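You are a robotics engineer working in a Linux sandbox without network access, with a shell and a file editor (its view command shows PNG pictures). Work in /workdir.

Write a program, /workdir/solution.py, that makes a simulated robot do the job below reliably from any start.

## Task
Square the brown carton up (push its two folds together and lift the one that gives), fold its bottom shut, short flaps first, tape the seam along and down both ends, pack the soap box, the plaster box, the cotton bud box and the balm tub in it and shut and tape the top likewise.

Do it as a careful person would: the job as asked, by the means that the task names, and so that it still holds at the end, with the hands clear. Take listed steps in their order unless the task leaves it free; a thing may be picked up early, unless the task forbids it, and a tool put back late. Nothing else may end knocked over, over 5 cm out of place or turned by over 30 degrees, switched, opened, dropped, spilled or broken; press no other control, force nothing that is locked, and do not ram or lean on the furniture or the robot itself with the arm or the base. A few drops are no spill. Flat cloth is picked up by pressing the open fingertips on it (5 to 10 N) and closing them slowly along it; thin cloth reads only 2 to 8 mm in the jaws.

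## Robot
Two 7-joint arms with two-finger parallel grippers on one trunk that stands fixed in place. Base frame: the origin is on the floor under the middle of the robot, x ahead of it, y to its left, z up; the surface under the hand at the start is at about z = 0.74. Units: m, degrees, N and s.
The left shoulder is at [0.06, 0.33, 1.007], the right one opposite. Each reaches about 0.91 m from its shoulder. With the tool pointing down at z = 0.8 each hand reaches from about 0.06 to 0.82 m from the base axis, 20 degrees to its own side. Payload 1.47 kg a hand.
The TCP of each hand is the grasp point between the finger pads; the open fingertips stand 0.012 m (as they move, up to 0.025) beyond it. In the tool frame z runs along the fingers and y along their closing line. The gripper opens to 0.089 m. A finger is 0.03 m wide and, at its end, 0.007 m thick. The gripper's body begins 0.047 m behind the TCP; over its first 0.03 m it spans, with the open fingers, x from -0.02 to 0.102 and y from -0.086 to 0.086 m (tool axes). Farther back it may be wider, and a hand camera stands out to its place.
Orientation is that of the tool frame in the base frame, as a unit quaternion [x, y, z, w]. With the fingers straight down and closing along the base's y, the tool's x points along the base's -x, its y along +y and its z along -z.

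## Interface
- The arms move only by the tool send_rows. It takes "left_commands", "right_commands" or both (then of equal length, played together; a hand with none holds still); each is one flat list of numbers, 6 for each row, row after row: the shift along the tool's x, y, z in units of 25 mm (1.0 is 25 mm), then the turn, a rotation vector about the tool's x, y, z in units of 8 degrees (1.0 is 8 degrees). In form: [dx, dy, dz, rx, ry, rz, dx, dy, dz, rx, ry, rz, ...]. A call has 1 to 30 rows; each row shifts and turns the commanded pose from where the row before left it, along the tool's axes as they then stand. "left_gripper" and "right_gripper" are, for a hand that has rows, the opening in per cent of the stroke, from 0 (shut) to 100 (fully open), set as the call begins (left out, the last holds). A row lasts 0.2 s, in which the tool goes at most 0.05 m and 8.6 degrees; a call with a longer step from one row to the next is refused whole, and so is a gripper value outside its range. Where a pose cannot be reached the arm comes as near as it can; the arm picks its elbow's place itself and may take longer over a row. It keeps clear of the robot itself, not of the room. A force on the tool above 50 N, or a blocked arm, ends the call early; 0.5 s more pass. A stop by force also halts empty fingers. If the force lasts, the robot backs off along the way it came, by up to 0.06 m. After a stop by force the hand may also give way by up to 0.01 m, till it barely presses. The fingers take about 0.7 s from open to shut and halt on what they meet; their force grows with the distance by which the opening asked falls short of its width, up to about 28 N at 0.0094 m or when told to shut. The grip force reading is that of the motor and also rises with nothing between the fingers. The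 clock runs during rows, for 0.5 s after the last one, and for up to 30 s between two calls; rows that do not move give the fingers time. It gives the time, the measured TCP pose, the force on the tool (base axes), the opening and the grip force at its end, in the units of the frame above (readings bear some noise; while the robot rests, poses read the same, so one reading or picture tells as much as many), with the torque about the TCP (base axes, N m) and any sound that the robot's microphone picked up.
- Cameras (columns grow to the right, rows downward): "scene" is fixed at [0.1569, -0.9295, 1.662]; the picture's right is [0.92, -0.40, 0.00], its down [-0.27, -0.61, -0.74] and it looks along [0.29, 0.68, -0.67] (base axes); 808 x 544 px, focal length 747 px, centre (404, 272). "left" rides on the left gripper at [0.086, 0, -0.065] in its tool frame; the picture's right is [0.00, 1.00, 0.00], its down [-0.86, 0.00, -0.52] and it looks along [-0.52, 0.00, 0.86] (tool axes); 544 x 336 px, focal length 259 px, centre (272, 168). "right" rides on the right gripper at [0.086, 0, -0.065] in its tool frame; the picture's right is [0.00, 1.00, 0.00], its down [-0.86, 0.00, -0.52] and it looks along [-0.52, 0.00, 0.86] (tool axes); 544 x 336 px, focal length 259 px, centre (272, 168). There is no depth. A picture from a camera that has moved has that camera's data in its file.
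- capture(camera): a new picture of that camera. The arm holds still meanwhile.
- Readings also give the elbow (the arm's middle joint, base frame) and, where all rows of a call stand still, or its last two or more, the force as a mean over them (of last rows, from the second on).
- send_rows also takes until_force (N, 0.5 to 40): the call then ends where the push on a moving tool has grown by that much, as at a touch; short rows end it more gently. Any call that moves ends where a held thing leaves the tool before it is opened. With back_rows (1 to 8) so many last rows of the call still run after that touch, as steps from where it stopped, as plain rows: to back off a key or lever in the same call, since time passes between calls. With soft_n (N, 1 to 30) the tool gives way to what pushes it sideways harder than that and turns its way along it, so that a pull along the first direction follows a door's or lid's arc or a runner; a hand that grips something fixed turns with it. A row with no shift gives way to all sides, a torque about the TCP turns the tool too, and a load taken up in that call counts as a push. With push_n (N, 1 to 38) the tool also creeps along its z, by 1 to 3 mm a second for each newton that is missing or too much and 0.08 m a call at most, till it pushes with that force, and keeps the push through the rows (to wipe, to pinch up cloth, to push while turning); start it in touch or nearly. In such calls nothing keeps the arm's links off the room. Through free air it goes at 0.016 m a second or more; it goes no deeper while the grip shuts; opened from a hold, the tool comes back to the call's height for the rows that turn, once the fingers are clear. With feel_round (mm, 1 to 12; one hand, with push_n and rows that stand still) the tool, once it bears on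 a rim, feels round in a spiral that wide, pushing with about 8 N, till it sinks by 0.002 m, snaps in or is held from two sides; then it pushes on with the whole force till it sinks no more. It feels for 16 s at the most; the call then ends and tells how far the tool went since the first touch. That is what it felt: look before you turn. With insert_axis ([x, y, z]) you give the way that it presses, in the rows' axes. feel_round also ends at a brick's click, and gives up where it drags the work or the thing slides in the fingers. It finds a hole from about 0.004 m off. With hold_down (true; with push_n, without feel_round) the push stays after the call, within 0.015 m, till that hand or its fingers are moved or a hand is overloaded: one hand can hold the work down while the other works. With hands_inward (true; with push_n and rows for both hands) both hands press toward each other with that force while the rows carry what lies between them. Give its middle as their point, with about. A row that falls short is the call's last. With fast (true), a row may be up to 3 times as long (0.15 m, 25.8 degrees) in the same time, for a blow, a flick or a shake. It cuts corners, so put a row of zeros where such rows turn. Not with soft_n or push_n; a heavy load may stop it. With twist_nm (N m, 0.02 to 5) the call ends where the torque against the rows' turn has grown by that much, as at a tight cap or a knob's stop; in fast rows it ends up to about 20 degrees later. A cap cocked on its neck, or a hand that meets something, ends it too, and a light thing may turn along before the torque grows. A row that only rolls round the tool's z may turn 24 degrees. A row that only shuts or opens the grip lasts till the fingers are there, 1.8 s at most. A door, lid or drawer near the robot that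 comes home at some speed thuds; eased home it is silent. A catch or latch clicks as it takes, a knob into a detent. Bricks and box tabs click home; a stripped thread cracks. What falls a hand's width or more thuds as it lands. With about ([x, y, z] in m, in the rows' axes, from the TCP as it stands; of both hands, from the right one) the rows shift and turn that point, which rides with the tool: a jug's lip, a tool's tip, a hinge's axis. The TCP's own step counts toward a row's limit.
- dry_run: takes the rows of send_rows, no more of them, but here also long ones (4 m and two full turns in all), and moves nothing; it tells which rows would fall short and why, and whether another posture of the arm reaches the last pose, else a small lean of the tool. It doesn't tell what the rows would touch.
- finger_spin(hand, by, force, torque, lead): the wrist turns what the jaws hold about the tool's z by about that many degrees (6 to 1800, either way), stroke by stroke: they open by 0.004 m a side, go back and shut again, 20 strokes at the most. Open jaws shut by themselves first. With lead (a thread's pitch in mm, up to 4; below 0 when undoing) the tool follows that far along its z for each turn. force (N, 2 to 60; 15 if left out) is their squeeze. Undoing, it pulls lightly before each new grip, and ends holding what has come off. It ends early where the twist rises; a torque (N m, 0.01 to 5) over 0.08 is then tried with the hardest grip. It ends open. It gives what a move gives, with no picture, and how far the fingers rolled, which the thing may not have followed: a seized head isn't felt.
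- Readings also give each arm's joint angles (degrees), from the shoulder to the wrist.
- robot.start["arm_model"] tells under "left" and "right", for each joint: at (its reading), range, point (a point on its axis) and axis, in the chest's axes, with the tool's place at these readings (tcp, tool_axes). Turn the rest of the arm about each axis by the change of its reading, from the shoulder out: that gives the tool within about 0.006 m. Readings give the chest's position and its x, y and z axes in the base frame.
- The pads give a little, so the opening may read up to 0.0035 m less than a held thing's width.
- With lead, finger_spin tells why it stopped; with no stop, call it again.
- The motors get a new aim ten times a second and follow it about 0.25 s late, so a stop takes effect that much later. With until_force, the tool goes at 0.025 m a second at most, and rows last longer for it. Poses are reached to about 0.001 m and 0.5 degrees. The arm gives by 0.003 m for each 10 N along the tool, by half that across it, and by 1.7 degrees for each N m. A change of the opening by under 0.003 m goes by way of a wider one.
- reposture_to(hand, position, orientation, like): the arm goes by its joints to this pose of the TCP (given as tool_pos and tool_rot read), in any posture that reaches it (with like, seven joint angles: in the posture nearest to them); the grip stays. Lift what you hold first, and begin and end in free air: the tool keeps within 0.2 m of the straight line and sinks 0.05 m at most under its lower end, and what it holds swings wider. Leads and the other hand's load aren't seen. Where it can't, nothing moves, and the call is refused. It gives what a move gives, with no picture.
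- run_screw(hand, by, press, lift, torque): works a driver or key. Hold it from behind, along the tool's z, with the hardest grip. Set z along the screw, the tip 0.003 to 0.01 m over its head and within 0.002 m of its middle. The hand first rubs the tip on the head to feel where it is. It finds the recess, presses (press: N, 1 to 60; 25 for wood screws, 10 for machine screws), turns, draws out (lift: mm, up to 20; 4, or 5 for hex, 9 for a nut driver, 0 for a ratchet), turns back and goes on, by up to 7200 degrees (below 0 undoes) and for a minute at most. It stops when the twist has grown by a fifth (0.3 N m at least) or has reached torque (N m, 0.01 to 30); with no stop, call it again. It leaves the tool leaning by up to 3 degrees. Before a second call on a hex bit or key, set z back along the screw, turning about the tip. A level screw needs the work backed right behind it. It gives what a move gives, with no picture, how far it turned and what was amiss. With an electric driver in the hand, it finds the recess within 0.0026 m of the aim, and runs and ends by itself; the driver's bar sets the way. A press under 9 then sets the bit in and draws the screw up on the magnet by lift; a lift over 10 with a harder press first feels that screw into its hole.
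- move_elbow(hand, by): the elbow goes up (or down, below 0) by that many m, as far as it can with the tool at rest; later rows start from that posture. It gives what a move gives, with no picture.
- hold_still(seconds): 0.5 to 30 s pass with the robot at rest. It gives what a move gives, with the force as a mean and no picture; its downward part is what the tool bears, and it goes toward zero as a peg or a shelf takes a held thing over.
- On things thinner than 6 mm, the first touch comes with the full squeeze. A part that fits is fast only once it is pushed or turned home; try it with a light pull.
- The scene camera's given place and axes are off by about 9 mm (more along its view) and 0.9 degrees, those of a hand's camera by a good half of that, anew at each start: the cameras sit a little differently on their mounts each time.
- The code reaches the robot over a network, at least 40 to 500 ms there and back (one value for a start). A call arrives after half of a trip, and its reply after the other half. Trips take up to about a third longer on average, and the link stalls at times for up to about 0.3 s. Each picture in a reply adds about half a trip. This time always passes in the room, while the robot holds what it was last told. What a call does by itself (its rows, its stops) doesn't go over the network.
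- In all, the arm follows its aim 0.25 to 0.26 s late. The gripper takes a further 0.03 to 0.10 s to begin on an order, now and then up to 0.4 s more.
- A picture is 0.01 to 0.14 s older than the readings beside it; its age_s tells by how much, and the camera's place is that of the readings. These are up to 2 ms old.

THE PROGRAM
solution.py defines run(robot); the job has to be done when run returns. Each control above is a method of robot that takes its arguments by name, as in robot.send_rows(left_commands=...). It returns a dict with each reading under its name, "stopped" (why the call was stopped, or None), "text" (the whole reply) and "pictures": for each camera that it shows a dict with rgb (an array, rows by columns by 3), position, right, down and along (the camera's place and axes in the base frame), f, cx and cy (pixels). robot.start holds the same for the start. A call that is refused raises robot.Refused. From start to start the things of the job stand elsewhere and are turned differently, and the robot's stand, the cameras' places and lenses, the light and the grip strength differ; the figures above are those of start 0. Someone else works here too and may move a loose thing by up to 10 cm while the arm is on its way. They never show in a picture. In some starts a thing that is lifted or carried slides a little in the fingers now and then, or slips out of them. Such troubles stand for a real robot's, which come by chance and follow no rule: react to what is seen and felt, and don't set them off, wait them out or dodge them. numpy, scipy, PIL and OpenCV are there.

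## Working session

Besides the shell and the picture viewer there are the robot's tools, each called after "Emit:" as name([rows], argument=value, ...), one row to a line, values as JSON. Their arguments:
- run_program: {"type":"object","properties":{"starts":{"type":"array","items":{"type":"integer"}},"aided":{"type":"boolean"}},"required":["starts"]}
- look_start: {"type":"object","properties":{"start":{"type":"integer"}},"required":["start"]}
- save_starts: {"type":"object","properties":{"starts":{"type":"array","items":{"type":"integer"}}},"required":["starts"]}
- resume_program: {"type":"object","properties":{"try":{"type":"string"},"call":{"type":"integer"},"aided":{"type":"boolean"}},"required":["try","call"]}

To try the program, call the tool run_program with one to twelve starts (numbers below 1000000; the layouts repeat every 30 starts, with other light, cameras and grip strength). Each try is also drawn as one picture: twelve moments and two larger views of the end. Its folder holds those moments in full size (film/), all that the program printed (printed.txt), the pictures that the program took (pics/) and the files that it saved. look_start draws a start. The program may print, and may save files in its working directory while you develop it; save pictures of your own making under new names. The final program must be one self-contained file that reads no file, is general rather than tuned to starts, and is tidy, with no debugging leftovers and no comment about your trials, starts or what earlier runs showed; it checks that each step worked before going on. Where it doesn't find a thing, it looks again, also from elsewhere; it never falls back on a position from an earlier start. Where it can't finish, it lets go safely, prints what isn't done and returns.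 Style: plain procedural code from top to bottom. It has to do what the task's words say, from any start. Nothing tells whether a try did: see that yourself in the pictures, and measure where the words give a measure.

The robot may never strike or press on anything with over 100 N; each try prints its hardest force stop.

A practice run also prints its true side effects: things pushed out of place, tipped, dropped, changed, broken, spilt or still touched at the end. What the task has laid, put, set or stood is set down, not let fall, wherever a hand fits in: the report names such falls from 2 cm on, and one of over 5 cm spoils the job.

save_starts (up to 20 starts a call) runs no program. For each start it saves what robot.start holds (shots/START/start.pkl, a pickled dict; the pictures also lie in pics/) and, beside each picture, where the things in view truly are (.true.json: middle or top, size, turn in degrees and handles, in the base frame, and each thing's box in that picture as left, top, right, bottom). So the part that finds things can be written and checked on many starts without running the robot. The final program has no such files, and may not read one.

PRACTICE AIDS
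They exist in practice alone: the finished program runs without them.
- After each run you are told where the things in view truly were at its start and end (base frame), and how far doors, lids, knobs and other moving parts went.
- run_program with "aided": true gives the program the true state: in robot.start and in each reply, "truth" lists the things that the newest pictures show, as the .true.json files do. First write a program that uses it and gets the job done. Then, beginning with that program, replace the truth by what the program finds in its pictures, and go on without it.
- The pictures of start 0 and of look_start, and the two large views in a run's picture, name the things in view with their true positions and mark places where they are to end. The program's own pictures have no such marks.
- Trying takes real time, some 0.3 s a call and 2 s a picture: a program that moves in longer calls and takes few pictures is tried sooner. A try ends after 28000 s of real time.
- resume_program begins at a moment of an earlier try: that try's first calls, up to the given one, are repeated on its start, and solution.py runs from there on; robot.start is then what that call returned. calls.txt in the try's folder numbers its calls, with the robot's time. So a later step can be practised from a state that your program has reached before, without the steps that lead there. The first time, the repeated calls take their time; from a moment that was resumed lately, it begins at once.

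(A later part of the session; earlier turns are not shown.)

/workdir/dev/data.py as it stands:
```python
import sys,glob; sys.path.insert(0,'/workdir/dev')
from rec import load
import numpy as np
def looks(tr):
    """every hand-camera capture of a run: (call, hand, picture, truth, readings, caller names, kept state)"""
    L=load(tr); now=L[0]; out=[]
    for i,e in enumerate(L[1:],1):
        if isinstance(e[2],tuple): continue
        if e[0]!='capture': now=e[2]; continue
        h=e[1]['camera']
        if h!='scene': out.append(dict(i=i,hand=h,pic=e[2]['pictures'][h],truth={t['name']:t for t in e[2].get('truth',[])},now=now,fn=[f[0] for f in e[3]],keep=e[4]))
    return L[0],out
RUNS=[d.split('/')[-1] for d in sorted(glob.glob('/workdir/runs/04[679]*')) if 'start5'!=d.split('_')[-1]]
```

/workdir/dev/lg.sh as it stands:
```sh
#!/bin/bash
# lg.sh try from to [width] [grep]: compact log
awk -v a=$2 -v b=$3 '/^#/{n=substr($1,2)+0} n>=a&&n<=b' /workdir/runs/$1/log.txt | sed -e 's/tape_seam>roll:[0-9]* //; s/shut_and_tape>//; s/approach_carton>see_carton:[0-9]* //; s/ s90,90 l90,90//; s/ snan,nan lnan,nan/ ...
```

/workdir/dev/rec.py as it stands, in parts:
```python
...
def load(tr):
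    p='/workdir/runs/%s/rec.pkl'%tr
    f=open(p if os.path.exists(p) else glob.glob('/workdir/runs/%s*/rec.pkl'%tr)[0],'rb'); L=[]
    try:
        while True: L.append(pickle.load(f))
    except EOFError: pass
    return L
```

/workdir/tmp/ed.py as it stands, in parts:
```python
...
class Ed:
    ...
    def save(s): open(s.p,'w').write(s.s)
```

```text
truly, at the start (base frame, m): brown carton middle [0.471, -0.055, 0.742], turned -90.0 degrees; soap box middle [0.424, 0.255, 0.761], turned -90.0 degrees; brown carton inside top [0.426, -0.055, 0.818], turned -90.0 degrees; plaster box middle [0.424, 0.165, 0.759], turned -90.0 degrees; cotton bud box middle [0.546, 0.255, 0.763], turned -90.0 degrees; balm tub middle [0.546, 0.165, 0.762], turned -90.0 degrees; goods board middle [0.486, 0.21, 0.744], turned -90.0 degrees; brown carton left bottom flap middle [0.386, -0.02, 0.748], turned to 0.0 degrees (shut 90.0, open 0.0); brown carton front bottom flap middle [0.382, -0.055, 0.742], turned to 0.0 degrees (shut 90.0, open 0.0); brown carton left wall middle [0.471, -0.02, 0.748], turned to 2.0 degrees (shut 90.0, open 0.0); brown carton back bottom flap middle [0.382, -0.205, 0.751], turned to 0.0 degrees (shut 90.0, open 0.0); brown carton back wall middle [0.471, -0.205, 0.751], turned to 178.0 degrees (shut 90.0, open 0.0); brown carton right bottom flap middle [0.386, -0.24, 0.744], turned to -0.0 degrees (shut 90.0, open 0.0); brown carton left top flap middle [0.556, -0.02, 0.748], turned to 0.0 degrees (shut 90.0, open 0.0); brown carton right wall middle [0.471, -0.24, 0.744], turned to 2.0 degrees (shut 90.0, open 0.0); brown carton front top flap middle [0.56, -0.055, 0.742], turned to 0.0 degrees (shut 90.0, open 0.0)
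truly, at the end (base frame, m): brown carton middle [0.487, -0.088, 0.792], turned -90.0 degrees; brown carton right top flap middle [0.411, -0.162, 0.839], turned to 90.0 degrees (shut 90.0, open 0.0); brown carton left top flap middle [0.41, -0.014, 0.839], turned to 90.0 degrees (shut 90.0, open 0.0); brown carton right wall middle [0.411, -0.2, 0.792], turned to 89.9 degrees (shut 90.0, open 0.0); brown carton left wall middle [0.41, 0.024, 0.792], turned to 89.9 degrees (shut 90.0, open 0.0); goods board middle [0.486, 0.21, 0.744], turned -90.0 degrees; brown carton back top flap middle [0.372, -0.088, 0.843], turned to 90.3 degrees (shut 90.0, open 0.0); brown carton front top flap middle [0.449, -0.088, 0.843], turned to 90.3 degrees (shut 90.0, open 0.0); red tape gun middle [0.523, -0.475, 0.769], turned 16.0 degrees; brown carton back wall middle [0.334, -0.088, 0.792], turned to 90.1 degrees (shut 90.0, open 0.0)
truly, parts that move: brown carton left bottom flap turns from 90 (shut) to 0 (open) degrees: 0 at the start, 0 to 140.6 on the way, 89.7 at the end; brown carton front bottom flap turns from 90 (shut) to 0 (open) degrees: 0 at the start, 0 to 90.3 on the way, 90 at the end; brown carton left wall turns from 90 (shut) to 0 (open) degrees: 2 at the start, 2 to 135 on the way, 89.9 at the end; brown carton back bottom flap turns from 90 (shut) to 0 (open) degrees: 0 at the start, 0 to 90.3 on the way, 90 at the end; brown carton back wall turns from 90 (shut) to 0 (open) degrees: 178 at the start, 45 to 178 on the way, 90.1 at the end; brown carton right bottom flap turns from 90 (shut) to 0 (open) degrees: -0 at the start, -0 to 142.1 on the way, 89.7 at the end; brown carton left top flap turns from 90 (shut) to 0 (open) degrees: 0 at the start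, 0 to 137.1 on the way, 90 at the end; brown carton right wall turns from 90 (shut) to 0 (open) degrees: 2 at the start, 2 to 135 on the way, 89.9 at the end
#276 Trouble: the fingers did not get the plaster box
calls 527

start 187: the program ran to its end; ended at 2001 s after 843 calls; force stops 0; side effects: none; picture: runs/069_start187/film.png
truly, at the start (base frame, m): brown carton middle [0.521, -0.055, 0.742], turned -90.0 degrees; soap box middle [0.474, 0.255, 0.761], turned -90.0 degrees; brown carton inside top [0.476, -0.055, 0.818], turned -90.0 degrees; plaster box middle [0.474, 0.165, 0.759], turned -90.0 degrees; cotton bud box middle [0.596, 0.255, 0.763], turned -90.0 degrees; balm tub middle [0.596, 0.165, 0.762], turned -90.0 degrees; brown carton back bottom flap middle [0.432, -0.205, 0.751], turned to 0.0 degrees (shut 90.0, open 0.0); brown carton back wall middle [0.521, -0.205, 0.751], turned to 178.0 degrees (shut 90.0, open 0.0); brown carton right bottom flap middle [0.436, -0.24, 0.744], turned to -0.0 degrees (shut 90.0, open 0.0); brown carton front bottom flap middle [0.432, -0.055, 0.742], turned to 0.0 degrees (shut 90.0, open 0.0); brown carton left bottom flap middle [0.436, -0.02, 0.748], turned to 0.0 degrees (shut 90.0, open 0.0); brown carton right wall middle [0.521, -0.24, 0.744], turned to 2.0 degrees (shut 90.0, open 0.0); brown carton left wall middle [0.521, -0.02, 0.748], turned to 2.0 degrees (shut 90.0, open 0.0); goods board middle [0.536, 0.21, 0.744], turned -90.0 degrees; brown carton back top flap middle [0.61, -0.205, 0.751], turned to 0.0 degrees (shut 90.0, open 0.0); brown carton right top flap middle [0.606, -0.24, 0.744], turned to -0.0 degrees (shut 90.0, open 0.0)
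truly, at the end (base frame, m): brown carton middle [0.517, -0.095, 0.792], turned -92.0 degrees; brown carton right top flap middle [0.438, -0.167, 0.839], turned to 90.0 degrees (shut 90.0, open 0.0); brown carton left top flap middle [0.443, -0.02, 0.839], turned to 90.0 degrees (shut 90.0, open 0.0); brown carton right wall middle [0.437, -0.205, 0.792], turned to 89.8 degrees (shut 90.0, open 0.0); brown carton left wall middle [0.444, 0.019, 0.792], turned to 89.8 degrees (shut 90.0, open 0.0); goods board middle [0.536, 0.21, 0.744], turned -90.0 degrees; brown carton back top flap middle [0.402, -0.092, 0.843], turned to 90.3 degrees (shut 90.0, open 0.0); brown carton front top flap middle [0.479, -0.094, 0.843], turned to 90.3 degrees (shut 90.0, open 0.0); brown carton back wall middle [0.364, -0.091, 0.792], turned to 90.2 degrees (shut 90.0, open 0.0); red tape gun middle [0.656, -0.439, 0.769], turned -5.0 degrees
truly, parts that move: brown carton back bottom flap turns from 90 (shut) to 0 (open) degrees: 0 at the start, -1.5 to 90.3 on the way, 90 at the end; brown carton back wall turns from 90 (shut) to 0 (open) degrees: 178 at the start, 45 to 178 on the way, 90.2 at the end; brown carton right bottom flap turns from 90 (shut) to 0 (open) degrees: -0 at the start, -0 to 141.9 on the way, 89.7 at the end; brown carton front bottom flap turns from 90 (shut) to 0 (open) degrees: 0 at the start, -1.5 to 90.3 on the way, 90 at the end; brown carton left bottom flap turns from 90 (shut) to 0 (open) degrees: 0 at the start, 0 to 142 on the way, 89.7 at the end; brown carton right wall turns from 90 (shut) to 0 (open) degrees: 2 at the start, 2 to 135 on the way, 89.8 at the end; brown carton left wall turns from 90 (shut) to 0 (open) degrees: 2 at the start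, 2 to 135 on the way, 89.8 at the end; brown carton back top flap turns from 90 (shut) to 0 (open) degrees: 0 at the start, -4.5 to 90.3 on the way, 90.3 at the end
#278 Trouble: a thing slipped out of the left hand
#305 Trouble: a thing slipped out of the left hand
#510 Trouble: the tape gun does not hang in the fingers as it should
#516 Trouble: a thing slipped out of the right hand
#567 Trouble: a thing slipped out of the right hand
#651 Trouble: a thing slipped out of the right hand
calls 843

start 188: the program ran to its end; ended at 909 s after 399 calls; force stops 0; side effects: none; picture: runs/069_start188/film.png
truly, at the start (base frame, m): brown carton middle [0.421, -0.055, 0.742], turned -90.0 degrees; soap box middle [0.374, 0.255, 0.761], turned -90.0 degrees; brown carton inside top [0.376, -0.055, 0.818], turned -90.0 degrees; plaster box middle [0.374, 0.165, 0.759], turned -90.0 degrees; cotton bud box middle [0.496, 0.255, 0.763], turned -90.0 degrees; balm tub middle [0.496, 0.165, 0.762], turned -90.0 degrees; brown carton back wall middle [0.421, -0.205, 0.751], turned to 178.0 degrees (shut 90.0, open 0.0); brown carton back top flap middle [0.51, -0.205, 0.751], turned to 0.0 degrees (shut 90.0, open 0.0); brown carton back bottom flap middle [0.332, -0.205, 0.751], turned to 0.0 degrees (shut 90.0, open 0.0); brown carton left wall middle [0.421, -0.02, 0.748], turned to 2.0 degrees (shut 90.0, open 0.0); brown carton front top flap middle [0.51, -0.055, 0.742], turned to 0.0 degrees (shut 90.0, open 0.0); brown carton front bottom flap middle [0.332, -0.055, 0.742], turned to 0.0 degrees (shut 90.0, open 0.0); brown carton left top flap middle [0.506, -0.02, 0.748], turned to 0.0 degrees (shut 90.0, open 0.0); brown carton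 left bottom flap middle [0.336, -0.02, 0.748], turned to 0.0 degrees (shut 90.0, open 0.0); goods board middle [0.436, 0.21, 0.744], turned -90.0 degrees; leaflet middle [0.713, -0.127, 0.873], turned -87.0 degrees
truly, at the end (base frame, m): brown carton middle [0.321, -0.091, 0.866], turned -93.0 degrees; soap box middle [0.374, 0.255, 0.761], turned -90.0 degrees; brown carton inside top [0.398, -0.094, 0.911], turned -93.0 degrees; plaster box middle [0.374, 0.165, 0.759], turned -90.0 degrees; cotton bud box middle [0.496, 0.255, 0.763], turned -90.0 degrees; balm tub middle [0.496, 0.165, 0.762], turned -90.0 degrees; brown carton front bottom flap middle [0.359, -0.092, 0.917], turned to 90.3 degrees (shut 90.0, open 0.0); brown carton right bottom flap middle [0.396, -0.171, 0.913], turned to 90.0 degrees (shut 90.0, open 0.0); brown carton back bottom flap middle [0.436, -0.102, 0.917], turned to 90.3 degrees (shut 90.0, open 0.0); brown carton left bottom flap middle [0.399, -0.024, 0.913], turned to 90.0 degrees (shut 90.0, open 0.0); brown carton right wall middle [0.392, -0.209, 0.866], turned to 87.4 degrees (shut 90.0, open 0.0); brown carton back wall middle [0.474, -0.104, 0.866], turned to 92.6 degrees (shut 90.0, open 0.0); brown carton left wall middle [0.403, 0.014, 0.866], turned to 87.4 degrees (shut 90.0, open 0.0); brown carton front top flap middle [0.321, -0.091, 0.778], turned to 0.8 degrees (shut 90.0, open 0.0); brown carton left top flap middle [0.403, 0.014, 0.782], turned to 0.0 degrees (shut 90.0, open 0.0); goods board middle [0.436, 0.21, 0.744], turned -90.0 degrees
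truly, parts that move: brown carton back wall turns from 90 (shut) to 0 (open) degrees: 178 at the start, 45 to 178 on the way, 92.6 at the end; brown carton back top flap turns from 90 (shut) to 0 (open) degrees: 0 at the start, 0 to 5.3 on the way, 1 at the end; brown carton back bottom flap turns from 90 (shut) to 0 (open) degrees: 0 at the start, 0 to 90.3 on the way, 90.3 at the end; brown carton left wall turns from 90 (shut) to 0 (open) degrees: 2 at the start, 2 to 135 on the way, 87.4 at the end; brown carton front top flap turns from 90 (shut) to 0 (open) degrees: 0 at the start, -2.8 to 0.8 on the way, 0.8 at the end; brown carton front bottom flap turns from 90 (shut) to 0 (open) degrees: 0 at the start, 0 to 90.3 on the way, 90.3 at the end; brown carton left top flap turns from 90 (shut) to 0 (open) degrees: 0 at the start, 0 to 0 on the way, 0 at the end; brown carton left bottom flap turns from 90 (shut) to 0 (open) degrees: 0 at the start, 0 to 142.7 on the way, 90 at the end
#179 Trouble: a thing slipped out of the right hand
#244 Trouble: the tape gun is not to be seen
#275 Trouble: the tape gun is not to be seen
#306 Trouble: the tape gun is not to be seen
#337 Trouble: the tape gun is not to be seen
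#368 Trouble: the tape gun is not to be seen
#399 Trouble: the tape gun is not to be seen
#399 Not done: shut and tape the bottom, lay it on its side, stand it upright, pack the soap box, pack the plaster box, pack the cotton bud box, pack the balm tub, fold the top's short flaps, shut and tape the top
calls 399

start 189: the program ran to its end; ended at 1259 s after 569 calls; force stops 0; side effects: none; picture: runs/069_start189/film.png
truly, at the start (base frame, m): soap box middle [0.576, 0.418, 0.761], turned -125.0 degrees; brown carton inside top [0.476, -0.055, 0.818], turned -90.0 degrees; plaster box middle [0.524, 0.345, 0.759], turned -125.0 degrees; cotton bud box middle [0.675, 0.348, 0.763], turned -125.0 degrees; balm tub middle [0.623, 0.274, 0.762], turned -125.0 degrees; brown carton left bottom flap middle [0.436, -0.02, 0.748], turned to 0.0 degrees (shut 90.0, open 0.0); brown carton front bottom flap middle [0.432, -0.055, 0.742], turned to 0.0 degrees (shut 90.0, open 0.0); brown carton left wall middle [0.521, -0.02, 0.748], turned to 2.0 degrees (shut 90.0, open 0.0); brown carton back bottom flap middle [0.432, -0.205, 0.751], turned to 0.0 degrees (shut 90.0, open 0.0); brown carton left top flap middle [0.606, -0.02, 0.748], turned to 0.0 degrees (shut 90.0, open 0.0); brown carton back wall middle [0.521, -0.205, 0.751], turned to 178.0 degrees (shut 90.0, open 0.0); brown carton front top flap middle [0.61, -0.055, 0.742], turned to 0.0 degrees (shut 90.0, open 0.0); brown carton right bottom flap middle [0.436, -0.24, 0.744], turned to -0.0 degrees (shut 90.0, open 0.0); brown carton right wall middle [0.521, -0.24, 0.744], turned to 2.0 degrees (shut 90.0, open 0.0); brown carton back top flap middle [0.61, -0.205, 0.751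], turned to 0.0 degrees (shut 90.0, open 0.0); brown carton right top flap middle [0.606, -0.24, 0.744], turned to -0.0 degrees (shut 90.0, open 0.0)
truly, at the end (base frame, m): brown carton middle [0.519, -0.086, 0.792], turned -91.0 degrees; brown carton right top flap middle [0.441, -0.159, 0.839], turned to 90.0 degrees (shut 90.0, open 0.0); brown carton left top flap middle [0.443, -0.012, 0.839], turned to 90.0 degrees (shut 90.0, open 0.0); brown carton right wall middle [0.44, -0.197, 0.792], turned to 89.7 degrees (shut 90.0, open 0.0); brown carton left wall middle [0.443, 0.026, 0.792], turned to 89.7 degrees (shut 90.0, open 0.0); brown carton back top flap middle [0.403, -0.085, 0.843], turned to 90.3 degrees (shut 90.0, open 0.0); brown carton front top flap middle [0.481, -0.086, 0.843], turned to 90.3 degrees (shut 90.0, open 0.0); brown carton back wall middle [0.365, -0.085, 0.792], turned to 90.3 degrees (shut 90.0, open 0.0); red tape gun middle [0.593, -0.479, 0.769], turned 11.0 degrees; goods board middle [0.6, 0.346, 0.744], turned -125.0 degrees
truly, parts that move: brown carton left bottom flap turns from 90 (shut) to 0 (open) degrees: 0 at the start, 0 to 141.4 on the way, 89.7 at the end; brown carton front bottom flap turns from 90 (shut) to 0 (open) degrees: 0 at the start, 0 to 90.3 on the way, 90 at the end; brown carton left wall turns from 90 (shut) to 0 (open) degrees: 2 at the start, 2 to 135 on the way, 89.7 at the end; brown carton back bottom flap turns from 90 (shut) to 0 (open) degrees: 0 at the start, 0 to 90.3 on the way, 90 at the end; brown carton left top flap turns from 90 (shut) to 0 (open) degrees: 0 at the start, 0 to 136.5 on the way, 90 at the end; brown carton back wall turns from 90 (shut) to 0 (open) degrees: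 178 at the start, 45 to 178 on the way, 90.3 at the end; brown carton front top flap turns from 90 (shut) to 0 (open) degrees: 0 at the start, -2.6 to 90.3 on the way, 90.3 at the end; brown carton right bottom flap turns from 90 (shut) to 0 (open) degrees: -0 at the start, -0 to 142.6 on the way, 89.7 at the end
#429 Trouble: the tape gun does not hang in the fingers as it should
calls 569

start 190: the program ran to its end; ended at 1066 s after 552 calls; force stops 0; side effects: none; picture: runs/069_start190/film.png
truly, at the start (base frame, m): brown carton middle [0.371, -0.005, 0.742], turned -90.0 degrees; soap box middle [0.305, 0.429, 0.761], turned -89.0 degrees; brown carton inside top [0.326, -0.005, 0.818], turned -90.0 degrees; plaster box middle [0.306, 0.339, 0.759], turned -89.0 degrees; cotton bud box middle [0.427, 0.431, 0.763], turned -89.0 degrees; balm tub middle [0.428, 0.341, 0.762], turned -89.0 degrees; goods board middle [0.367, 0.385, 0.744], turned -89.0 degrees; brown carton left top flap middle [0.456, 0.03, 0.748], turned to 0.0 degrees (shut 90.0, open 0.0); brown carton front top flap middle [0.46, -0.005, 0.742], turned to 0.0 degrees (shut 90.0, open 0.0); brown carton left wall middle [0.371, 0.03, 0.748], turned to 2.0 degrees (shut 90.0, open 0.0); brown carton back top flap middle [0.46, -0.155, 0.751], turned to 0.0 degrees (shut 90.0, open 0.0); brown carton left bottom flap middle [0.286, 0.03, 0.748], turned to 0.0 degrees (shut 90.0, open 0.0); leaflet middle [0.718, -0.076, 0.873], turned -81.0 degrees; brown carton back wall middle [0.371, -0.155, 0.751], turned to 178.0 degrees (shut 90.0, open 0.0); brown carton front bottom flap middle [0.282, -0.005, 0.742], turned to 0.0 degrees (shut 90.0, open 0.0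); brown carton right top flap middle [0.456, -0.19, 0.744], turned to -0.0 degrees (shut 90.0, open 0.0)
truly, at the end (base frame, m): brown carton middle [0.484, -0.09, 0.792], turned -90.0 degrees; brown carton left top flap middle [0.408, -0.016, 0.839], turned to 90.0 degrees (shut 90.0, open 0.0); brown carton right top flap middle [0.407, -0.164, 0.839], turned to 90.0 degrees (shut 90.0, open 0.0); brown carton left wall middle [0.408, 0.022, 0.792], turned to 89.8 degrees (shut 90.0, open 0.0); brown carton right wall middle [0.407, -0.202, 0.792], turned to 89.8 degrees (shut 90.0, open 0.0); red tape gun middle [0.509, -0.428, 0.769], turned 17.0 degrees; brown carton back top flap middle [0.369, -0.09, 0.843], turned to 90.3 degrees (shut 90.0, open 0.0); brown carton front top flap middle [0.446, -0.09, 0.843], turned to 90.3 degrees (shut 90.0, open 0.0); brown carton back wall middle [0.331, -0.09, 0.792], turned to 90.2 degrees (shut 90.0, open 0.0); goods board middle [0.367, 0.385, 0.744], turned -89.0 degrees; leaflet middle [0.718, -0.076, 0.873], turned -81.0 degrees
truly, parts that move: brown carton left top flap turns from 90 (shut) to 0 (open) degrees: 0 at the start, 0 to 138.5 on the way, 90 at the end; brown carton front top flap turns from 90 (shut) to 0 (open) degrees: 0 at the start, -2.4 to 90.3 on the way, 90.3 at the end; brown carton left wall turns from 90 (shut) to 0 (open) degrees: 2 at the start, 2 to 135 on the way, 89.8 at the end; brown carton back top flap turns from 90 (shut) to 0 (open) degrees: 0 at the start, -3.7 to 90.3 on the way, 90.3 at the end; brown carton left bottom flap turns from 90 (shut) to 0 (open) degrees: 0 at the start, 0 to 140.5 on the way, 89.7 at the end; brown carton back wall turns from 90 (shut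) to 0 (open) degrees: 178 at the start, 45 to 178 on the way, 90.2 at the end; brown carton front bottom flap turns from 90 (shut) to 0 (open) degrees: 0 at the start, 0 to 90.3 on the way, 90 at the end; brown carton right top flap turns from 90 (shut) to 0 (open) degrees: -0 at the start, -0 to 136.1 on the way, 90 at the end
#231 Trouble: a thing slipped out of the left hand
calls 552

start 191: the program ran to its end; ended at 1079 s after 510 calls; force stops 0; side effects: none; picture: runs/069_start191/film.png
truly, at the start (base frame, m): brown carton middle [0.521, -0.055, 0.742], turned -90.0 degrees; soap box middle [0.474, 0.255, 0.761], turned -90.0 degrees; brown carton inside top [0.476, -0.055, 0.818], turned -90.0 degrees; plaster box middle [0.474, 0.165, 0.759], turned -90.0 degrees; cotton bud box middle [0.596, 0.255, 0.763], turned -90.0 degrees; balm tub middle [0.596, 0.165, 0.762], turned -90.0 degrees; brown carton back wall middle [0.521, -0.205, 0.751], turned to 178.0 degrees (shut 90.0, open 0.0); brown carton back top flap middle [0.61, -0.205, 0.751], turned to 0.0 degrees (shut 90.0, open 0.0); brown carton back bottom flap middle [0.432, -0.205, 0.751], turned to 0.0 degrees (shut 90.0, open 0.0); brown carton front top flap middle [0.61, -0.055, 0.742], turned to 0.0 degrees (shut 90.0, open 0.0); brown carton left wall middle [0.521, -0.02, 0.748], turned to 2.0 degrees (shut 90.0, open 0.0); brown carton front bottom flap middle [0.432, -0.055, 0.742], turned to 0.0 degrees (shut 90.0, open 0.0); brown carton left top flap middle [0.606, -0.02, 0.748], turned to 0.0 degrees (shut 90.0, open 0.0); brown carton left bottom flap middle [0.436, -0.02, 0.748], turned to 0.0 degrees (shut 90.0, open 0.0); red tape gun middle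 [0.613, -0.451, 0.769], turned 0.0 degrees; goods board middle [0.536, 0.21, 0.744], turned -90.0 degrees
truly, at the end (base frame, m): brown carton middle [0.519, -0.086, 0.792], turned -90.0 degrees; brown carton right top flap middle [0.442, -0.16, 0.839], turned to 90.0 degrees (shut 90.0, open 0.0); brown carton left top flap middle [0.443, -0.013, 0.839], turned to 90.0 degrees (shut 90.0, open 0.0); brown carton right wall middle [0.442, -0.198, 0.792], turned to 89.8 degrees (shut 90.0, open 0.0); brown carton left wall middle [0.443, 0.026, 0.792], turned to 89.8 degrees (shut 90.0, open 0.0); goods board middle [0.536, 0.21, 0.744], turned -90.0 degrees; brown carton back top flap middle [0.404, -0.086, 0.843], turned to 90.3 degrees (shut 90.0, open 0.0); brown carton front top flap middle [0.481, -0.086, 0.843], turned to 90.3 degrees (shut 90.0, open 0.0); brown carton back wall middle [0.366, -0.086, 0.792], turned to 90.2 degrees (shut 90.0, open 0.0); red tape gun middle [0.605, -0.454, 0.769], turned -1.0 degrees
truly, parts that move: brown carton back wall turns from 90 (shut) to 0 (open) degrees: 178 at the start, 45 to 178 on the way, 90.2 at the end; brown carton back top flap turns from 90 (shut) to 0 (open) degrees: 0 at the start, -3.6 to 90.3 on the way, 90.3 at the end; brown carton back bottom flap turns from 90 (shut) to 0 (open) degrees: 0 at the start, 0 to 90.3 on the way, 90 at the end; brown carton front top flap turns from 90 (shut) to 0 (open) degrees: 0 at the start, -2.7 to 90.3 on the way, 90.3 at the end; brown carton left wall turns from 90 (shut) to 0 (open) degrees: 2 at the start, 2 to 135 on the way, 89.8 at the end; brown carton front bottom flap turns from 90 (shut) to 0 (open) degrees: 0 at the start, 0 to 90.4 on the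 way, 90 at the end; brown carton left top flap turns from 90 (shut) to 0 (open) degrees: 0 at the start, 0 to 136.1 on the way, 90 at the end; brown carton left bottom flap turns from 90 (shut) to 0 (open) degrees: 0 at the start, 0 to 141.6 on the way, 89.7 at the end
calls 510
```

```bash
cd /workdir; bash dev/lg.sh 069_start188 165 220 230
```

```text
#165 t361 L[414,-70,942] F[-1,3,14] w61 R[384,-515,968] F[-1,-8,-4] w22 <rip> b8 s124 h-25 v0 f7.7 a172
#166 t363 L[414,-70,942] F[-1,2,14] w61 R[384,-515,958] F[0,-6,-4] w22 b8 s124 h-35 v-0 f5.5 a173
#167 t365 L[414,-70,942] F[-1,2,14] w61 R[384,-516,943] F[0,-5,-3] w22 <rip> b8 s124 h-49 v1 f5.1 a171
#168 t369 L[414,-70,942] F[-1,3,14] w61 R[388,-481,1021] F[0,-5,-5] w22 B[414,-135,866] y-5 W87 bo b25 s123 h-46 v-0 f4.1 a177
#169 t373 L[414,-70,942] F[-1,4,14] w61 R[392,-434,1077] F[0,-4,-5] w22 B[415,-135,866] y-5 W87 bo b40 s122 h-43 v-1 f3.6 a187
#170 t375 L[414,-70,942] F[-1,3,13] w61 R[394,-414,1092] F[-1,-3,-5] w23 <snap> b45 s121 h-43 v-1 f3.8 a193
#171 t376 L[414,-70,942] F[0,3,14] w61 R[394,-419,1088] F[0,-1,-4] w23 b45 s122 h-45 v-1 f1.2 a168
#172 tape_seam:1106 t379 L[414,-70,942] F[0,3,14] w61 R[392,-448,1087] F[0,-1,-5] w22 tap[397,-349,1012] y84 t90
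#173 tape_seam:1107 t380 L[414,-70,942] F[-1,3,13] w61 R[389,-456,1127] F[0,0,-3] w22 B[414,-135,866] y-5 W87 bo tap[394,-372,1037] y84 t89
#174 tape_seam:1108 t382 L[410,-70,946] F[0,0,0] w60 R[390,-457,1126] F[0,-1,-4] w22 B[412,-135,866] y-5 W87 bo STOP row 5 (left hand): the held thing left the tool; the comman
#175 tape_seam:1108 t383 R[389,-459,1126] F[0,0,-4] w22
#176 tape_seam:1108 t384 L[413,-69,963] F[0,0,-1] w60 R[390,-459,1126] F[0,1,-4] w22
#177 tape_seam:1111 t387 L[412,-69,1013] F[1,0,0] w60 R[390,-459,1126] F[0,0,-4] w22
#178 tape_seam:1112 t388 L[427,5,1022] F[0,0,0] w60 R[390,-459,1126] F[0,0,-3] w22 tap[394,-375,1036] y84 t89
#179 return_gun:976 t391 R[466,-466,1056] F[0,1,0] w0 B[414,-98,866] y3 W87 bo !! Trouble: a thing slipped out of the right hand
#180 let_go>rise:302 t392 L[427,4,1022] F[-1,0,1] w60 STOP row 1 (right hand): the held thing left the tool; the comma
#181 let_go>rise:302 t392 R[466,-466,1056] F[0,0,0] w0
#182 let_go>rise:302 t394 L[427,6,1060] F[0,0,-1] w60
#183 look_down>swing:278 t396 L[374,67,1090] F[0,1,0] w60 q49,-30,2,134,-26,58,61 tap[463,-254,767] y-3 t176
#184 look_down>grip:262 t398 L[374,66,1090] F[0,0,-1] w89
#185 find_carton>look_down:659 PIC left
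#186 look_down>swing:278 t402 R[336,-341,1056] F[1,-1,0] w0 q26,-34,-47,131,18,93,8
#187 look_down>swing:278 t403 R[374,-333,1090] F[0,1,-1] w0 q-1,-59,0,152,0,56,-1
#188 look_down>grip:262 t405 R[374,-333,1090] F[0,1,0] w89
#189 find_carton>look_down:659 PIC right =carton B[414,-100,866] y3 W87 bo f85,85,51,51 q224
#190 find_stray>swing:278 t411 L[412,274,1068] F[-1,0,1] w89 q15,-32,1,133,-13,70,21
#191 find_stray>swing:278 t412 L[350,420,1060] F[0,1,0] w89 q-16,-34,-1,132,0,82,-17
#192 look_twice>swing:278 t414 R[490,-494,1110] F[0,0,0] w89 q-20,-17,-6,117,12,64,-29 B[414,-98,866] y3 W87 bo snan,90 lnan,90
#193 find_stray>look_twice:1338 PIC right
#194 look_twice>swing:278 t416 R[367,-498,1095] F[0,0,0] w89 q-46,-49,0,148,38,59,-58 B[414,-98,866] y3 W87 bo snan,90 l90,90
#195 find_stray>look_twice:1338 PIC right =gun_in None q43
#196 look_twice>swing:278 t424 R[510,-298,1112] F[0,-1,0] w89 q-2,-20,2,119,8,62,-2 B[414,-98,866] y3 W87 bo
#197 look_twice>swing:278 t426 R[507,60,1105] F[0,0,1] w89 q43,9,6,90,-23,66,55
#198 find_stray>look_twice:1338 PIC right
#199 look_twice>swing:278 t429 R[385,53,1093] F[0,0,0] w89 q50,-12,14,122,-47,57,86
#200 find_stray>look_twice:1338 PIC right =gun_in None q6
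#201 look_twice>swing:278 t435 R[477,-114,1094] F[0,0,0] w89 q28,-18,7,124,-22,55,45
#202 look_twice>swing:278 t436 R[509,-278,1106] F[0,0,0] w89 q7,-24,-1,127,2,52,6
#203 find_stray>look_twice:1338 PIC right
#204 look_twice>swing:278 t438 R[387,-282,1093] F[0,0,1] w89 q10,-67,-1,163,-6,38,15
#205 find_stray>look_twice:1338 PIC right =gun_in [463,-255,768] y-3 up1,0,-10 q76
#206 look_twice>swing:278 t450 R[486,-284,1110] F[0,0,0] w89 q6,-26,-1,125,3,60,5
#207 find_stray>look_twice:1338 PIC right
#208 look_twice>swing:278 t452 R[363,-289,1095] F[1,-1,0] w89 q9,-70,0,161,-2,48,11
#209 find_stray>look_twice:1338 PIC right =gun_in [463,-255,768] y-3 up1,0,-10 q81
#210 reach_in>swing:278 t463 R[476,-238,1144] F[0,0,0] w89 q13,-16,0,106,-2,81,-21
#211 reach_in>swing:278 t465 R[569,-170,1020] F[-1,0,0] w89 q16,39,4,52,-3,114,-53
#212 reach_in>grip:262 t467 R[569,-170,1020] F[0,1,-1] w0
#213 advance>touch:318 t474 R[571,-169,870] F[0,0,0] w0
#214 advance>touch:318 t474 R[571,-169,870] F[-1,0,0] w0
#215 advance>touch:318 t479 R[530,-184,779] F[-1,0,0] w0 B[414,-98,866] y3 W87 bo snan,90 l90,90
#216 fetch_gun>shove:1444 t485 R[496,-309,780] F[1,0,-1] w0 B[408,-100,866] y0 W87 bo snan,90 l90,90 tap[419,-328,768] y-44 t179
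#217 fetch_gun>shove:1446 t486 R[500,-295,780] F[0,0,0] w0
#218 fetch_gun>shove:1447 t488 R[539,-280,869] F[0,-1,0] w0 B[408,-100,866] y0 W87 bo
#219 shove>rise:297 t490 R[433,-282,869] F[0,0,-1] w0 B[397,-97,866] y-2 W87 bo
#220 shove>rise:302 t492 R[436,-282,1060] F[0,0,-1] w0 B[397,-97,866] y-3 W87 bo
```

View /workdir/runs/069_start188/film.png

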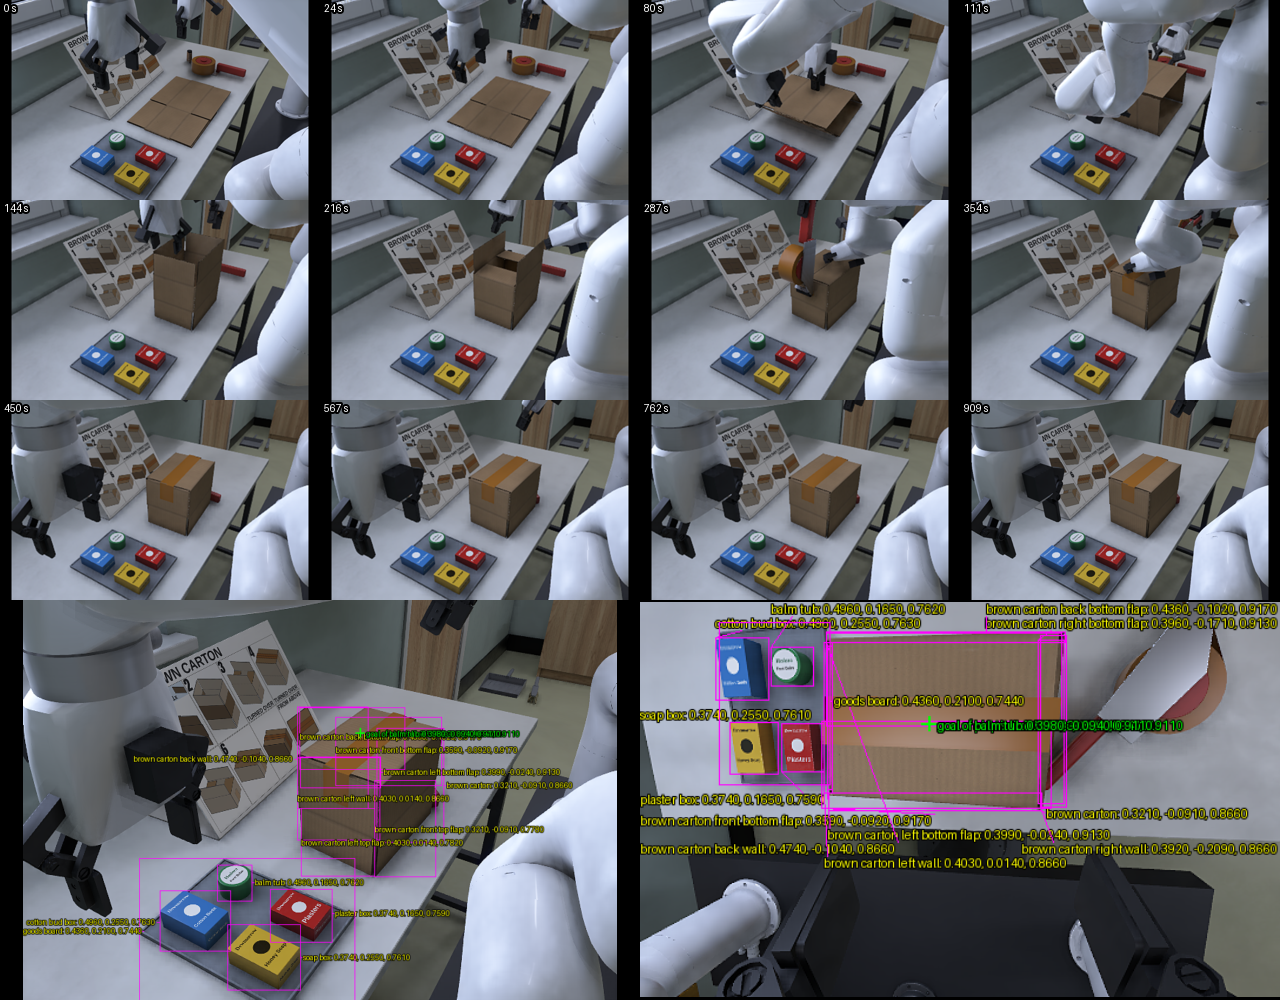

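```bash
cd /workdir; bash dev/lg.sh 069_start188 220 246 200; ls runs/069_start188/pics | tail -70 | head -30; cat dev/rec.py; ls dev
```

```text
#220 shove>rise:302 t492 R[436,-282,1060] F[0,0,-1] w0 B[397,-97,866] y-3 W87 bo
#221 find_stray>swing:278 t493 L[350,420,1060] F[-1,0,0] w89 q-16,-34,-1,132,-1,82,-17
#222 look_twice>swing:278 t495 R[506,-294,1107] F[0,0,1] w0 q4,-24,0,125,4,56,3
#223 find_stray>look_twice:1338 PIC right
#224 look_twice>swing:278 t497 R[384,-299,1094] F[-1,-1,-1] w0 q5,-67,0,162,1,41,7 B[397,-97,866] y-2 W87 bo
#225 find_stray>look_twice:1338 PIC right =gun_in None q12
#226 look_twice>swing:278 t505 R[467,-155,1150] F[-1,1,0] w0 q24,-29,3,126,-10,54,30 B[397,-97,866] y-3 W87 bo
#227 look_twice>swing:278 t506 R[507,60,1104] F[0,0,0] w0 q38,10,11,89,-23,67,55 B[398,-97,866] y-3 W87 bo
#228 find_stray>look_twice:1338 PIC right
#229 look_twice>swing:278 t508 R[384,53,1094] F[0,0,0] w0 q45,-12,18,122,-46,56,85 B[397,-97,866] y-3 W87 bo
#230 find_stray>look_twice:1338 PIC right =gun_in None q12
#231 look_twice>swing:278 t516 R[477,-114,1094] F[0,0,0] w0 q25,-18,9,124,-22,55,45
#232 look_twice>swing:278 t518 R[510,-278,1105] F[1,0,0] w0 q7,-24,-1,127,2,52,6 B[397,-97,866] y-2 W87 bo
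#233 find_stray>look_twice:1338 PIC right B[397,-97,866] y-3 W87 bo
#234 look_twice>swing:278 t520 R[387,-283,1093] F[0,0,0] w0 q10,-67,-1,163,-6,38,15
#235 find_stray>look_twice:1338 PIC right =gun_in None q10
#236 look_twice>swing:278 t527 R[473,-428,1116] F[0,-1,0] w0 q-14,-20,-3,117,8,71,-18 B[397,-97,866] y-3 W87 bo snan,90 l90,90
#237 find_stray>look_twice:1338 PIC right
#238 look_twice>swing:278 t530 R[348,-433,1097] F[0,0,0] w0 q-39,-59,2,150,30,65,-43
#239 find_stray>look_twice:1338 PIC right =gun_in None q6
#240 look_twice>swing:278 t538 R[380,-250,1098] F[1,-1,0] w0 q9,-39,2,133,4,74,9 B[397,-97,866] y-3 W87 bo
#241 look_twice>swing:278 t540 R[324,-39,1110] F[-1,-1,0] w0 q56,-20,4,117,-22,81,62
#242 find_stray>look_twice:1338 PIC right
#243 look_twice>swing:278 t542 R[330,-164,1111] F[-1,0,0] w0 q34,-50,0,141,-3,67,36
#244 find_stray>look_twice:1338 PIC right =gun_in None q14 !! Trouble: the tape gun is not to be seen
#245 look_down>swing:278 t552 L[404,286,1068] F[0,0,0] w89 q15,-35,0,135,-13,70,20
#246 look_down>swing:278 t553 L[373,100,1090] F[0,-1,1] w89 q46,-35,1,137,-26,59,57

354_right.json
354_right.png
359_right.json
359_right.png
361_right.json
361_right.png
363_right.json
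363_right.png
365_right.json
365_right.png
368_right.json
368_right.png
370_right.json
370_right.png
372_right.json
372_right.png
374_right.json
374_right.png
378_right.json
378_right.png
380_right.json
380_right.png
384_left.json
384_left.png
387_right.json
387_right.png
391_right.json
391_right.png
393_right.json
393_right.png
import pickle,glob,os
def load(tr):
    p='/workdir/runs/%s/rec.pkl'%tr
    f=open(p if os.path.exists(p) else glob.glob('/workdir/runs/%s*/rec.pkl'%tr)[0],'rb'); L=[]
    try:
        while True: L.append(pickle.load(f))
    except EOFError: pass
    return L
cam.py
clr.py
data.py
e1.py
e10.py
e11.py
e12.py
e2.py
e3.py
e4.py
e5.py
e6.py
e7.py
e8.py
e9.py
ends.py
fake.py
final.sh
fitik.py
flaps.py
kin.py
lay.py
lg.sh
lib0.py
mk.sh
mont.py
p1.py
p2.py
packs.py
pics.py
proxy.py
proxy2.py
rec.py
rl.sh
sh.sh
shot.py
stray.py
sum.py
vis.py
```

```bash
cd /workdir; python dev/pics.py 069_start188 3 193,195,203,205,223,225; cat dev/pics.py; cat dev/vis.py | head -60
```

```text
# pics.py try cols n1,n2,...: montage of a try's own pictures
import sys,glob
from PIL import Image, ImageDraw
d=glob.glob('/workdir/runs/%s*'%sys.argv[1])[0]; c=int(sys.argv[2]); F=[f for n in sys.argv[3].split(',') for f in sorted(glob.glob(d+'/pics/%03d_*.png'%int(n)))]
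w=min(544,1400//c); h=w*336//544; M=Image.new('RGB',(c*w,-(-len(F)//c)*h))
for i,f in enumerate(F):
    im=Image.open(f).convert('RGB').resize((w,h),Image.LANCZOS); ImageDraw.Draw(im).text((2,2),f.split('/')[-1],fill=(0,0,255)); M.paste(im,(i%c*w,i//c*h))
M.save('/workdir/tmp/m.png')
"""offline harness for the seeing layer"""
import sys,os,pickle; sys.path.insert(0,'/workdir/dev')
from data import *
import cv2
src=open('/workdir/src/a_base.py').read()+(open('/workdir/src/b_see.py').read() if os.path.exists('/workdir/src/b_see.py') else '')
t=open('/workdir/src/b_truth.py').read(); src+=t[t.index('def true_box'):t.index('def see_carton')]
exec(compile(src,'see','exec'),globals())
def cached(tr):
    p='/workdir/tmp/looks_%s.pkl'%tr
    if not os.path.exists(p): pickle.dump(looks(tr),open(p,'wb'))
    return pickle.load(open(p,'rb'))
def mont(ims,cols,out='tmp/m.png',sc=1):
    ims=[cv2.resize(i,(int(544*sc),int(336*sc)),interpolation=cv2.INTER_AREA) for i in ims]
    while len(ims)%cols: ims.append(ims[0]*0)
    cv2.imwrite('/workdir/'+out,np.vstack([np.hstack(ims[i:i+cols]) for i in range(0,len(ims),cols)])[...,::-1])
def label(im,s):
    cv2.putText(im,s,(4,22),0,.7,(0,0,0),4); cv2.putText(im,s,(4,22),0,.7,(255,255,0),2); return im
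def tbox(T):
    b=true_box(T)
    if b is None: return None
    # lying with the top toward the robot cannot be told from u alone: take the top axis from a wall
    for e in ('bottom','top'): b[e]=[T.get('brown carton %s %s flap'%(n,e),{}).get('now',np.nan) for n in ('left','right','front','back')]
    return b
def tgood(T,n):
    g=T.get(n)
    return (np.array(g['centre']),turn(Z,g['yaw'])) if g and g['tilt']<3 else None
def fill_flaps(L):
    """true carton for each look, with unlisted flaps carried over from neighbours"""
    last=dict(bottom=[0]*4,top=[0]*4)
    for k,l in enumerate(L):
        T=dict(l['truth'])
        for o in L[max(k-1,0):k+2]:
            if abs(o['i']-l['i'])==1: T.update(o['truth'])
        b=l['box']=tbox(T); l['T']=T
        if b:
            for e in last: b[e]=last[e]=[y if np.isnan(x) else x for x,y in zip(b[e],last[e])]
def draw(view,parts,im=None,col=(0,255,0)):
    im=view['rgb'].copy() if im is None else im
    for p in parts: cv2.polylines(im,[cv2.convexHull(np.int32(16*project(view,p)-8))],True,col,1,cv2.LINE_AA,4)
    return im
S['mount']={h:np.zeros(6) for h in HANDS}
S['white']={}
def marks_img(view,parts,field,reach=6,gain=4):
    im=view['rgb'].copy(); im=(im*.8).astype(np.uint8); im[field>0]=(im[field>0]*[1.25,1.2,1]).clip(0,255); im[field==0]=(im[field==0]*[1,1,2]).clip(0,255)
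    a,b,sh,n,at=outline(view,parts)
    if len(at):
        o=edge_offsets(field,at,n,reach)
        for p,k,d in zip(at,n,o):
            if np.isfinite(d): cv2.line(im,tuple(np.int32(p*16)),tuple(np.int32((p+k*d*gain)*16)),(0,255,0) if d>0 else (255,0,255),1,cv2.LINE_AA,4)
            else: cv2.circle(im,tuple(np.int32(p*16)),16,(255,0,0),-1,cv2.LINE_AA,4)
    return im
NAMES=['%s wall'%n for n in ('left','right','front','back')]+['%s %s flap'%(n,e) for e in ('bottom','top') for n in ('left','right','front','back')]
def better(b,T):
    idx=[];P=[]
    for k,n in enumerate(NAMES):
        t=T.get('brown carton'+('' if n=='front wall' else ' '+n))
        if t: idx.append(k); P.append(t['centre'])
    def mk(p): u=turn(Z,p[3])@Y; return dict(b,mid=p[:3],u=u,v=np.cross(u,Z))
    r=least_squares(lambda p:(np.array([x.mean(0) for x in carton_shape(mk(p))])[idx]-P).ravel(),[*b['mid'],-np.degrees(np.arctan2(b['u'][0],b['u'][1]))])
    o=mk(r.x); o['rms']=r.fun.std(); return o
```

View /workdir/tmp/m.png

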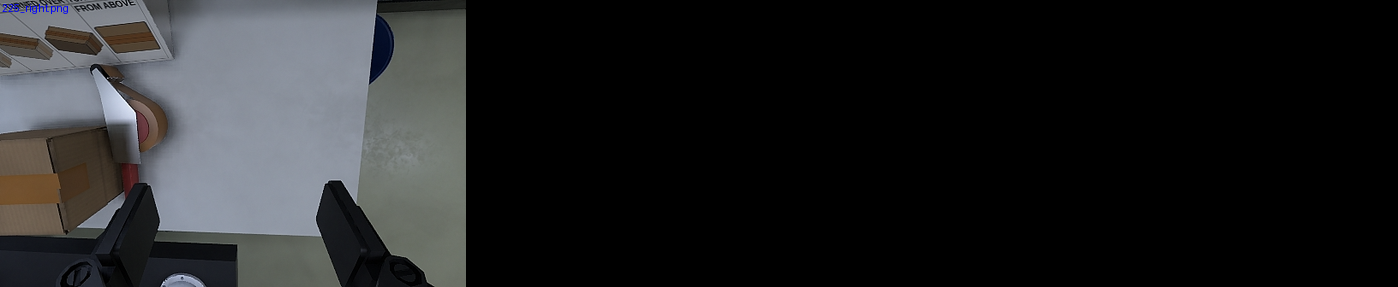

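```bash
cd /workdir; cat > dev/recpics.py <<'E'
# recpics.py try cols n1,n2: montage of the pictures of my log's calls
import sys; sys.path.insert(0,'/workdir/dev')
from rec import load
from PIL import Image, ImageDraw
import numpy as np, io, cv2
L=load(sys.argv[1]); c=int(sys.argv[2]); N=[int(n) for n in sys.argv[3].split(',')]
w=min(544,1500//c); h=w*336//544; M=Image.new('RGB',(c*w,-(-len(N)//c)*h))
for i,n in enumerate(N):
    e=L[n]; p=e[2]['pictures'][e[1]['camera']]['rgb']
    if not isinstance(p,np.ndarray) or p.ndim==1: p=cv2.imdecode(np.frombuffer(p,np.uint8),1)
    im=Image.fromarray(p).resize((w,h),Image.LANCZOS); ImageDraw.Draw(im).text((2,2),str(n),fill=(0,0,255)); M.paste(im,(i%c*w,i//c*h))
M.save('/workdir/tmp/m.png')
E
cat dev/proxy2.py | head -70; python dev/recpics.py 069_start188 3 193,195,203,205,223,225
```

```text
# ---- practice-only wrapper: records and logs replies, replays them when resuming ----
import pickle as _pk, builtins as _bi, traceback as _tb, sys as _sys
_LOG=open('log.txt','w'); _TR={}
def dbg(*a): _bi.print(*a,file=_LOG); _LOG.flush()
def _f(p,k=1): return ','.join('%.0f'%(x*k) for x in p)
_NAMES=['%s wall'%n for n in ('left','right','front','back')]+['%s %s flap'%(n,e) for e in ('bottom','top') for n in ('left','right','front','back')]
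def _better(b,T):
    if not b: return b
    for e in ('bottom','top'): b[e]=[T.get('brown carton %s %s flap'%(n,e),{}).get('now',0) for n in ('left','right','front','back')]
    idx=[];P=[]
    for k,n in enumerate(_NAMES):
        t=T.get('brown carton'+('' if n=='front wall' else ' '+n))
        if t: idx.append(k); P.append(t['centre'])
    if len(idx)<3: return b
    def mk(p): u=turn(Z,p[3])@Y; return dict(b,mid=p[:3],u=u,v=np.cross(u,Z))
    p=np.array([*b['mid'],-np.degrees(np.arctan2(b['u'][0],b['u'][1]))]); f=lambda p:(np.array([x.mean(0) for x in carton_shape(mk(p))])[idx]-P).ravel()
    r=f(p); J=np.column_stack([f(p+d)-r for d in np.eye(4)*1e-3])*1e3
    return mk(p-np.linalg.lstsq(J,r,rcond=None)[0])
def _truth(T):
    o=[]; D={t['name']:t for t in T}
    try:
        b=_better(true_box(D),D)
        if b: o.append('B[%s] y%.0f W%.0f %s s%s l%s'%(_f(b['mid'],1000),np.degrees(np.arctan2(b['v'][1],b['v'][0])),b['angle'],b['stance'][:2],_f(b['short']),_f(b['long'])))
    except NameError: pass
    return ' '.join(o),D
class _Proxy:
    def __init__(s,robot,src,n):
        s.r=robot; s.Refused=robot.Refused; s.n=n; s.i=0; s.f=open('rec.pkl','wb'); s.old=[]
        if src:
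            with open(src,'rb') as f:
                try:
                    while True: s.old.append(_pk.load(f))
                except EOFError: pass
            s.start=s.old.pop(0)
        else: s.start=robot.start
        _pk.dump(s.start,s.f); s.warned=0; s.last={}
    def __getattr__(s,name):
        def call(**kw):
            if _STOP and s.i>_N+170: raise _End()
            s.i+=1; globals()['CALL']=s.i; name_=name
            fr=[(f.name,f.lineno) for f in _tb.extract_stack()[:-1] if 'solution' in f.filename]
            fr=[f for f in fr if f[0] not in ('run','go','play','sweep','shift','photo','g','<listcomp>','<lambda>','attempt')]
            if s.i<=s.n:
                nm,k,rep=s.old[s.i-1][:3]
                same=nm==name and k.keys()==kw.keys() and all((np.shape(k[a])==np.shape(kw[a]) and np.allclose(k[a],kw[a],atol=0.06 if a!='like' else 3)) if not isinstance(k[a],str) else k[a]==kw[a] for a in k)
                if not same and s.warned<3: s.warned+=1; _bi.print('REPLAY MISMATCH at call',s.i,nm,name)
                kw=k; name_=nm
            else:
                try: rep=getattr(s.r,name)(**kw)
                except s.Refused as e: rep=('refused',str(e))
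            keep={k:S[k] for k in ('box','held','work','mount','home') if k in S}
            _pk.dump((name_,kw,rep,fr,keep),s.f); s.f.flush()
            where='>'.join(f[0] for f in fr[-2:])+':%d'%(fr[-1][1] if fr else 0)
            if isinstance(rep,tuple): dbg('#%d'%s.i,where,'REFUSED',rep[1]); raise s.Refused(rep[1])
            tr,D=_truth(rep.get('truth',[])); _TR.update(D); line='#%d %s'%(s.i,where)
            if name_=='capture': line+=' PIC '+kw['camera']
            else:
                line+=' t%.0f'%rep['time_s']
                for h in HANDS:
                    F=rep[h+'_contact_force']
                    if h+'_commands' in kw or kw.get('hand')==h or norm(F)>2.5: line+=' %s[%s] F[%s] w%.0f'%(h[0].upper(),_f(rep[h+'_tool_pos'],1000),_f(F),1000*rep[h+'_width'])
                if name_=='reposture_to': line+=' q'+_f(rep[kw['hand']+'_joint angles'])
            if tr!=s.last.get('B'): line+=' '+tr; s.last['B']=tr
            for n,t in D.items():
                if n in GOODS or n=='red tape gun':
                    x='%s[%s] y%.0f t%.0f'%(n.split()[-2][:3],_f(t['centre'],1000),t['yaw'],t['tilt']); o=s.last.get(n)
                    if o is None or (norm(np.array(t['centre'])-o)>.0025 and (name_=='capture' or n in GOODS or 'roll' not in where)): line+=' '+x; s.last[n]=np.array(t['centre'])
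            if 'heard' in rep['text']: line+=' <%s>'%rep['text'].split('heard:')[-1].split('\n')[0].strip()
```

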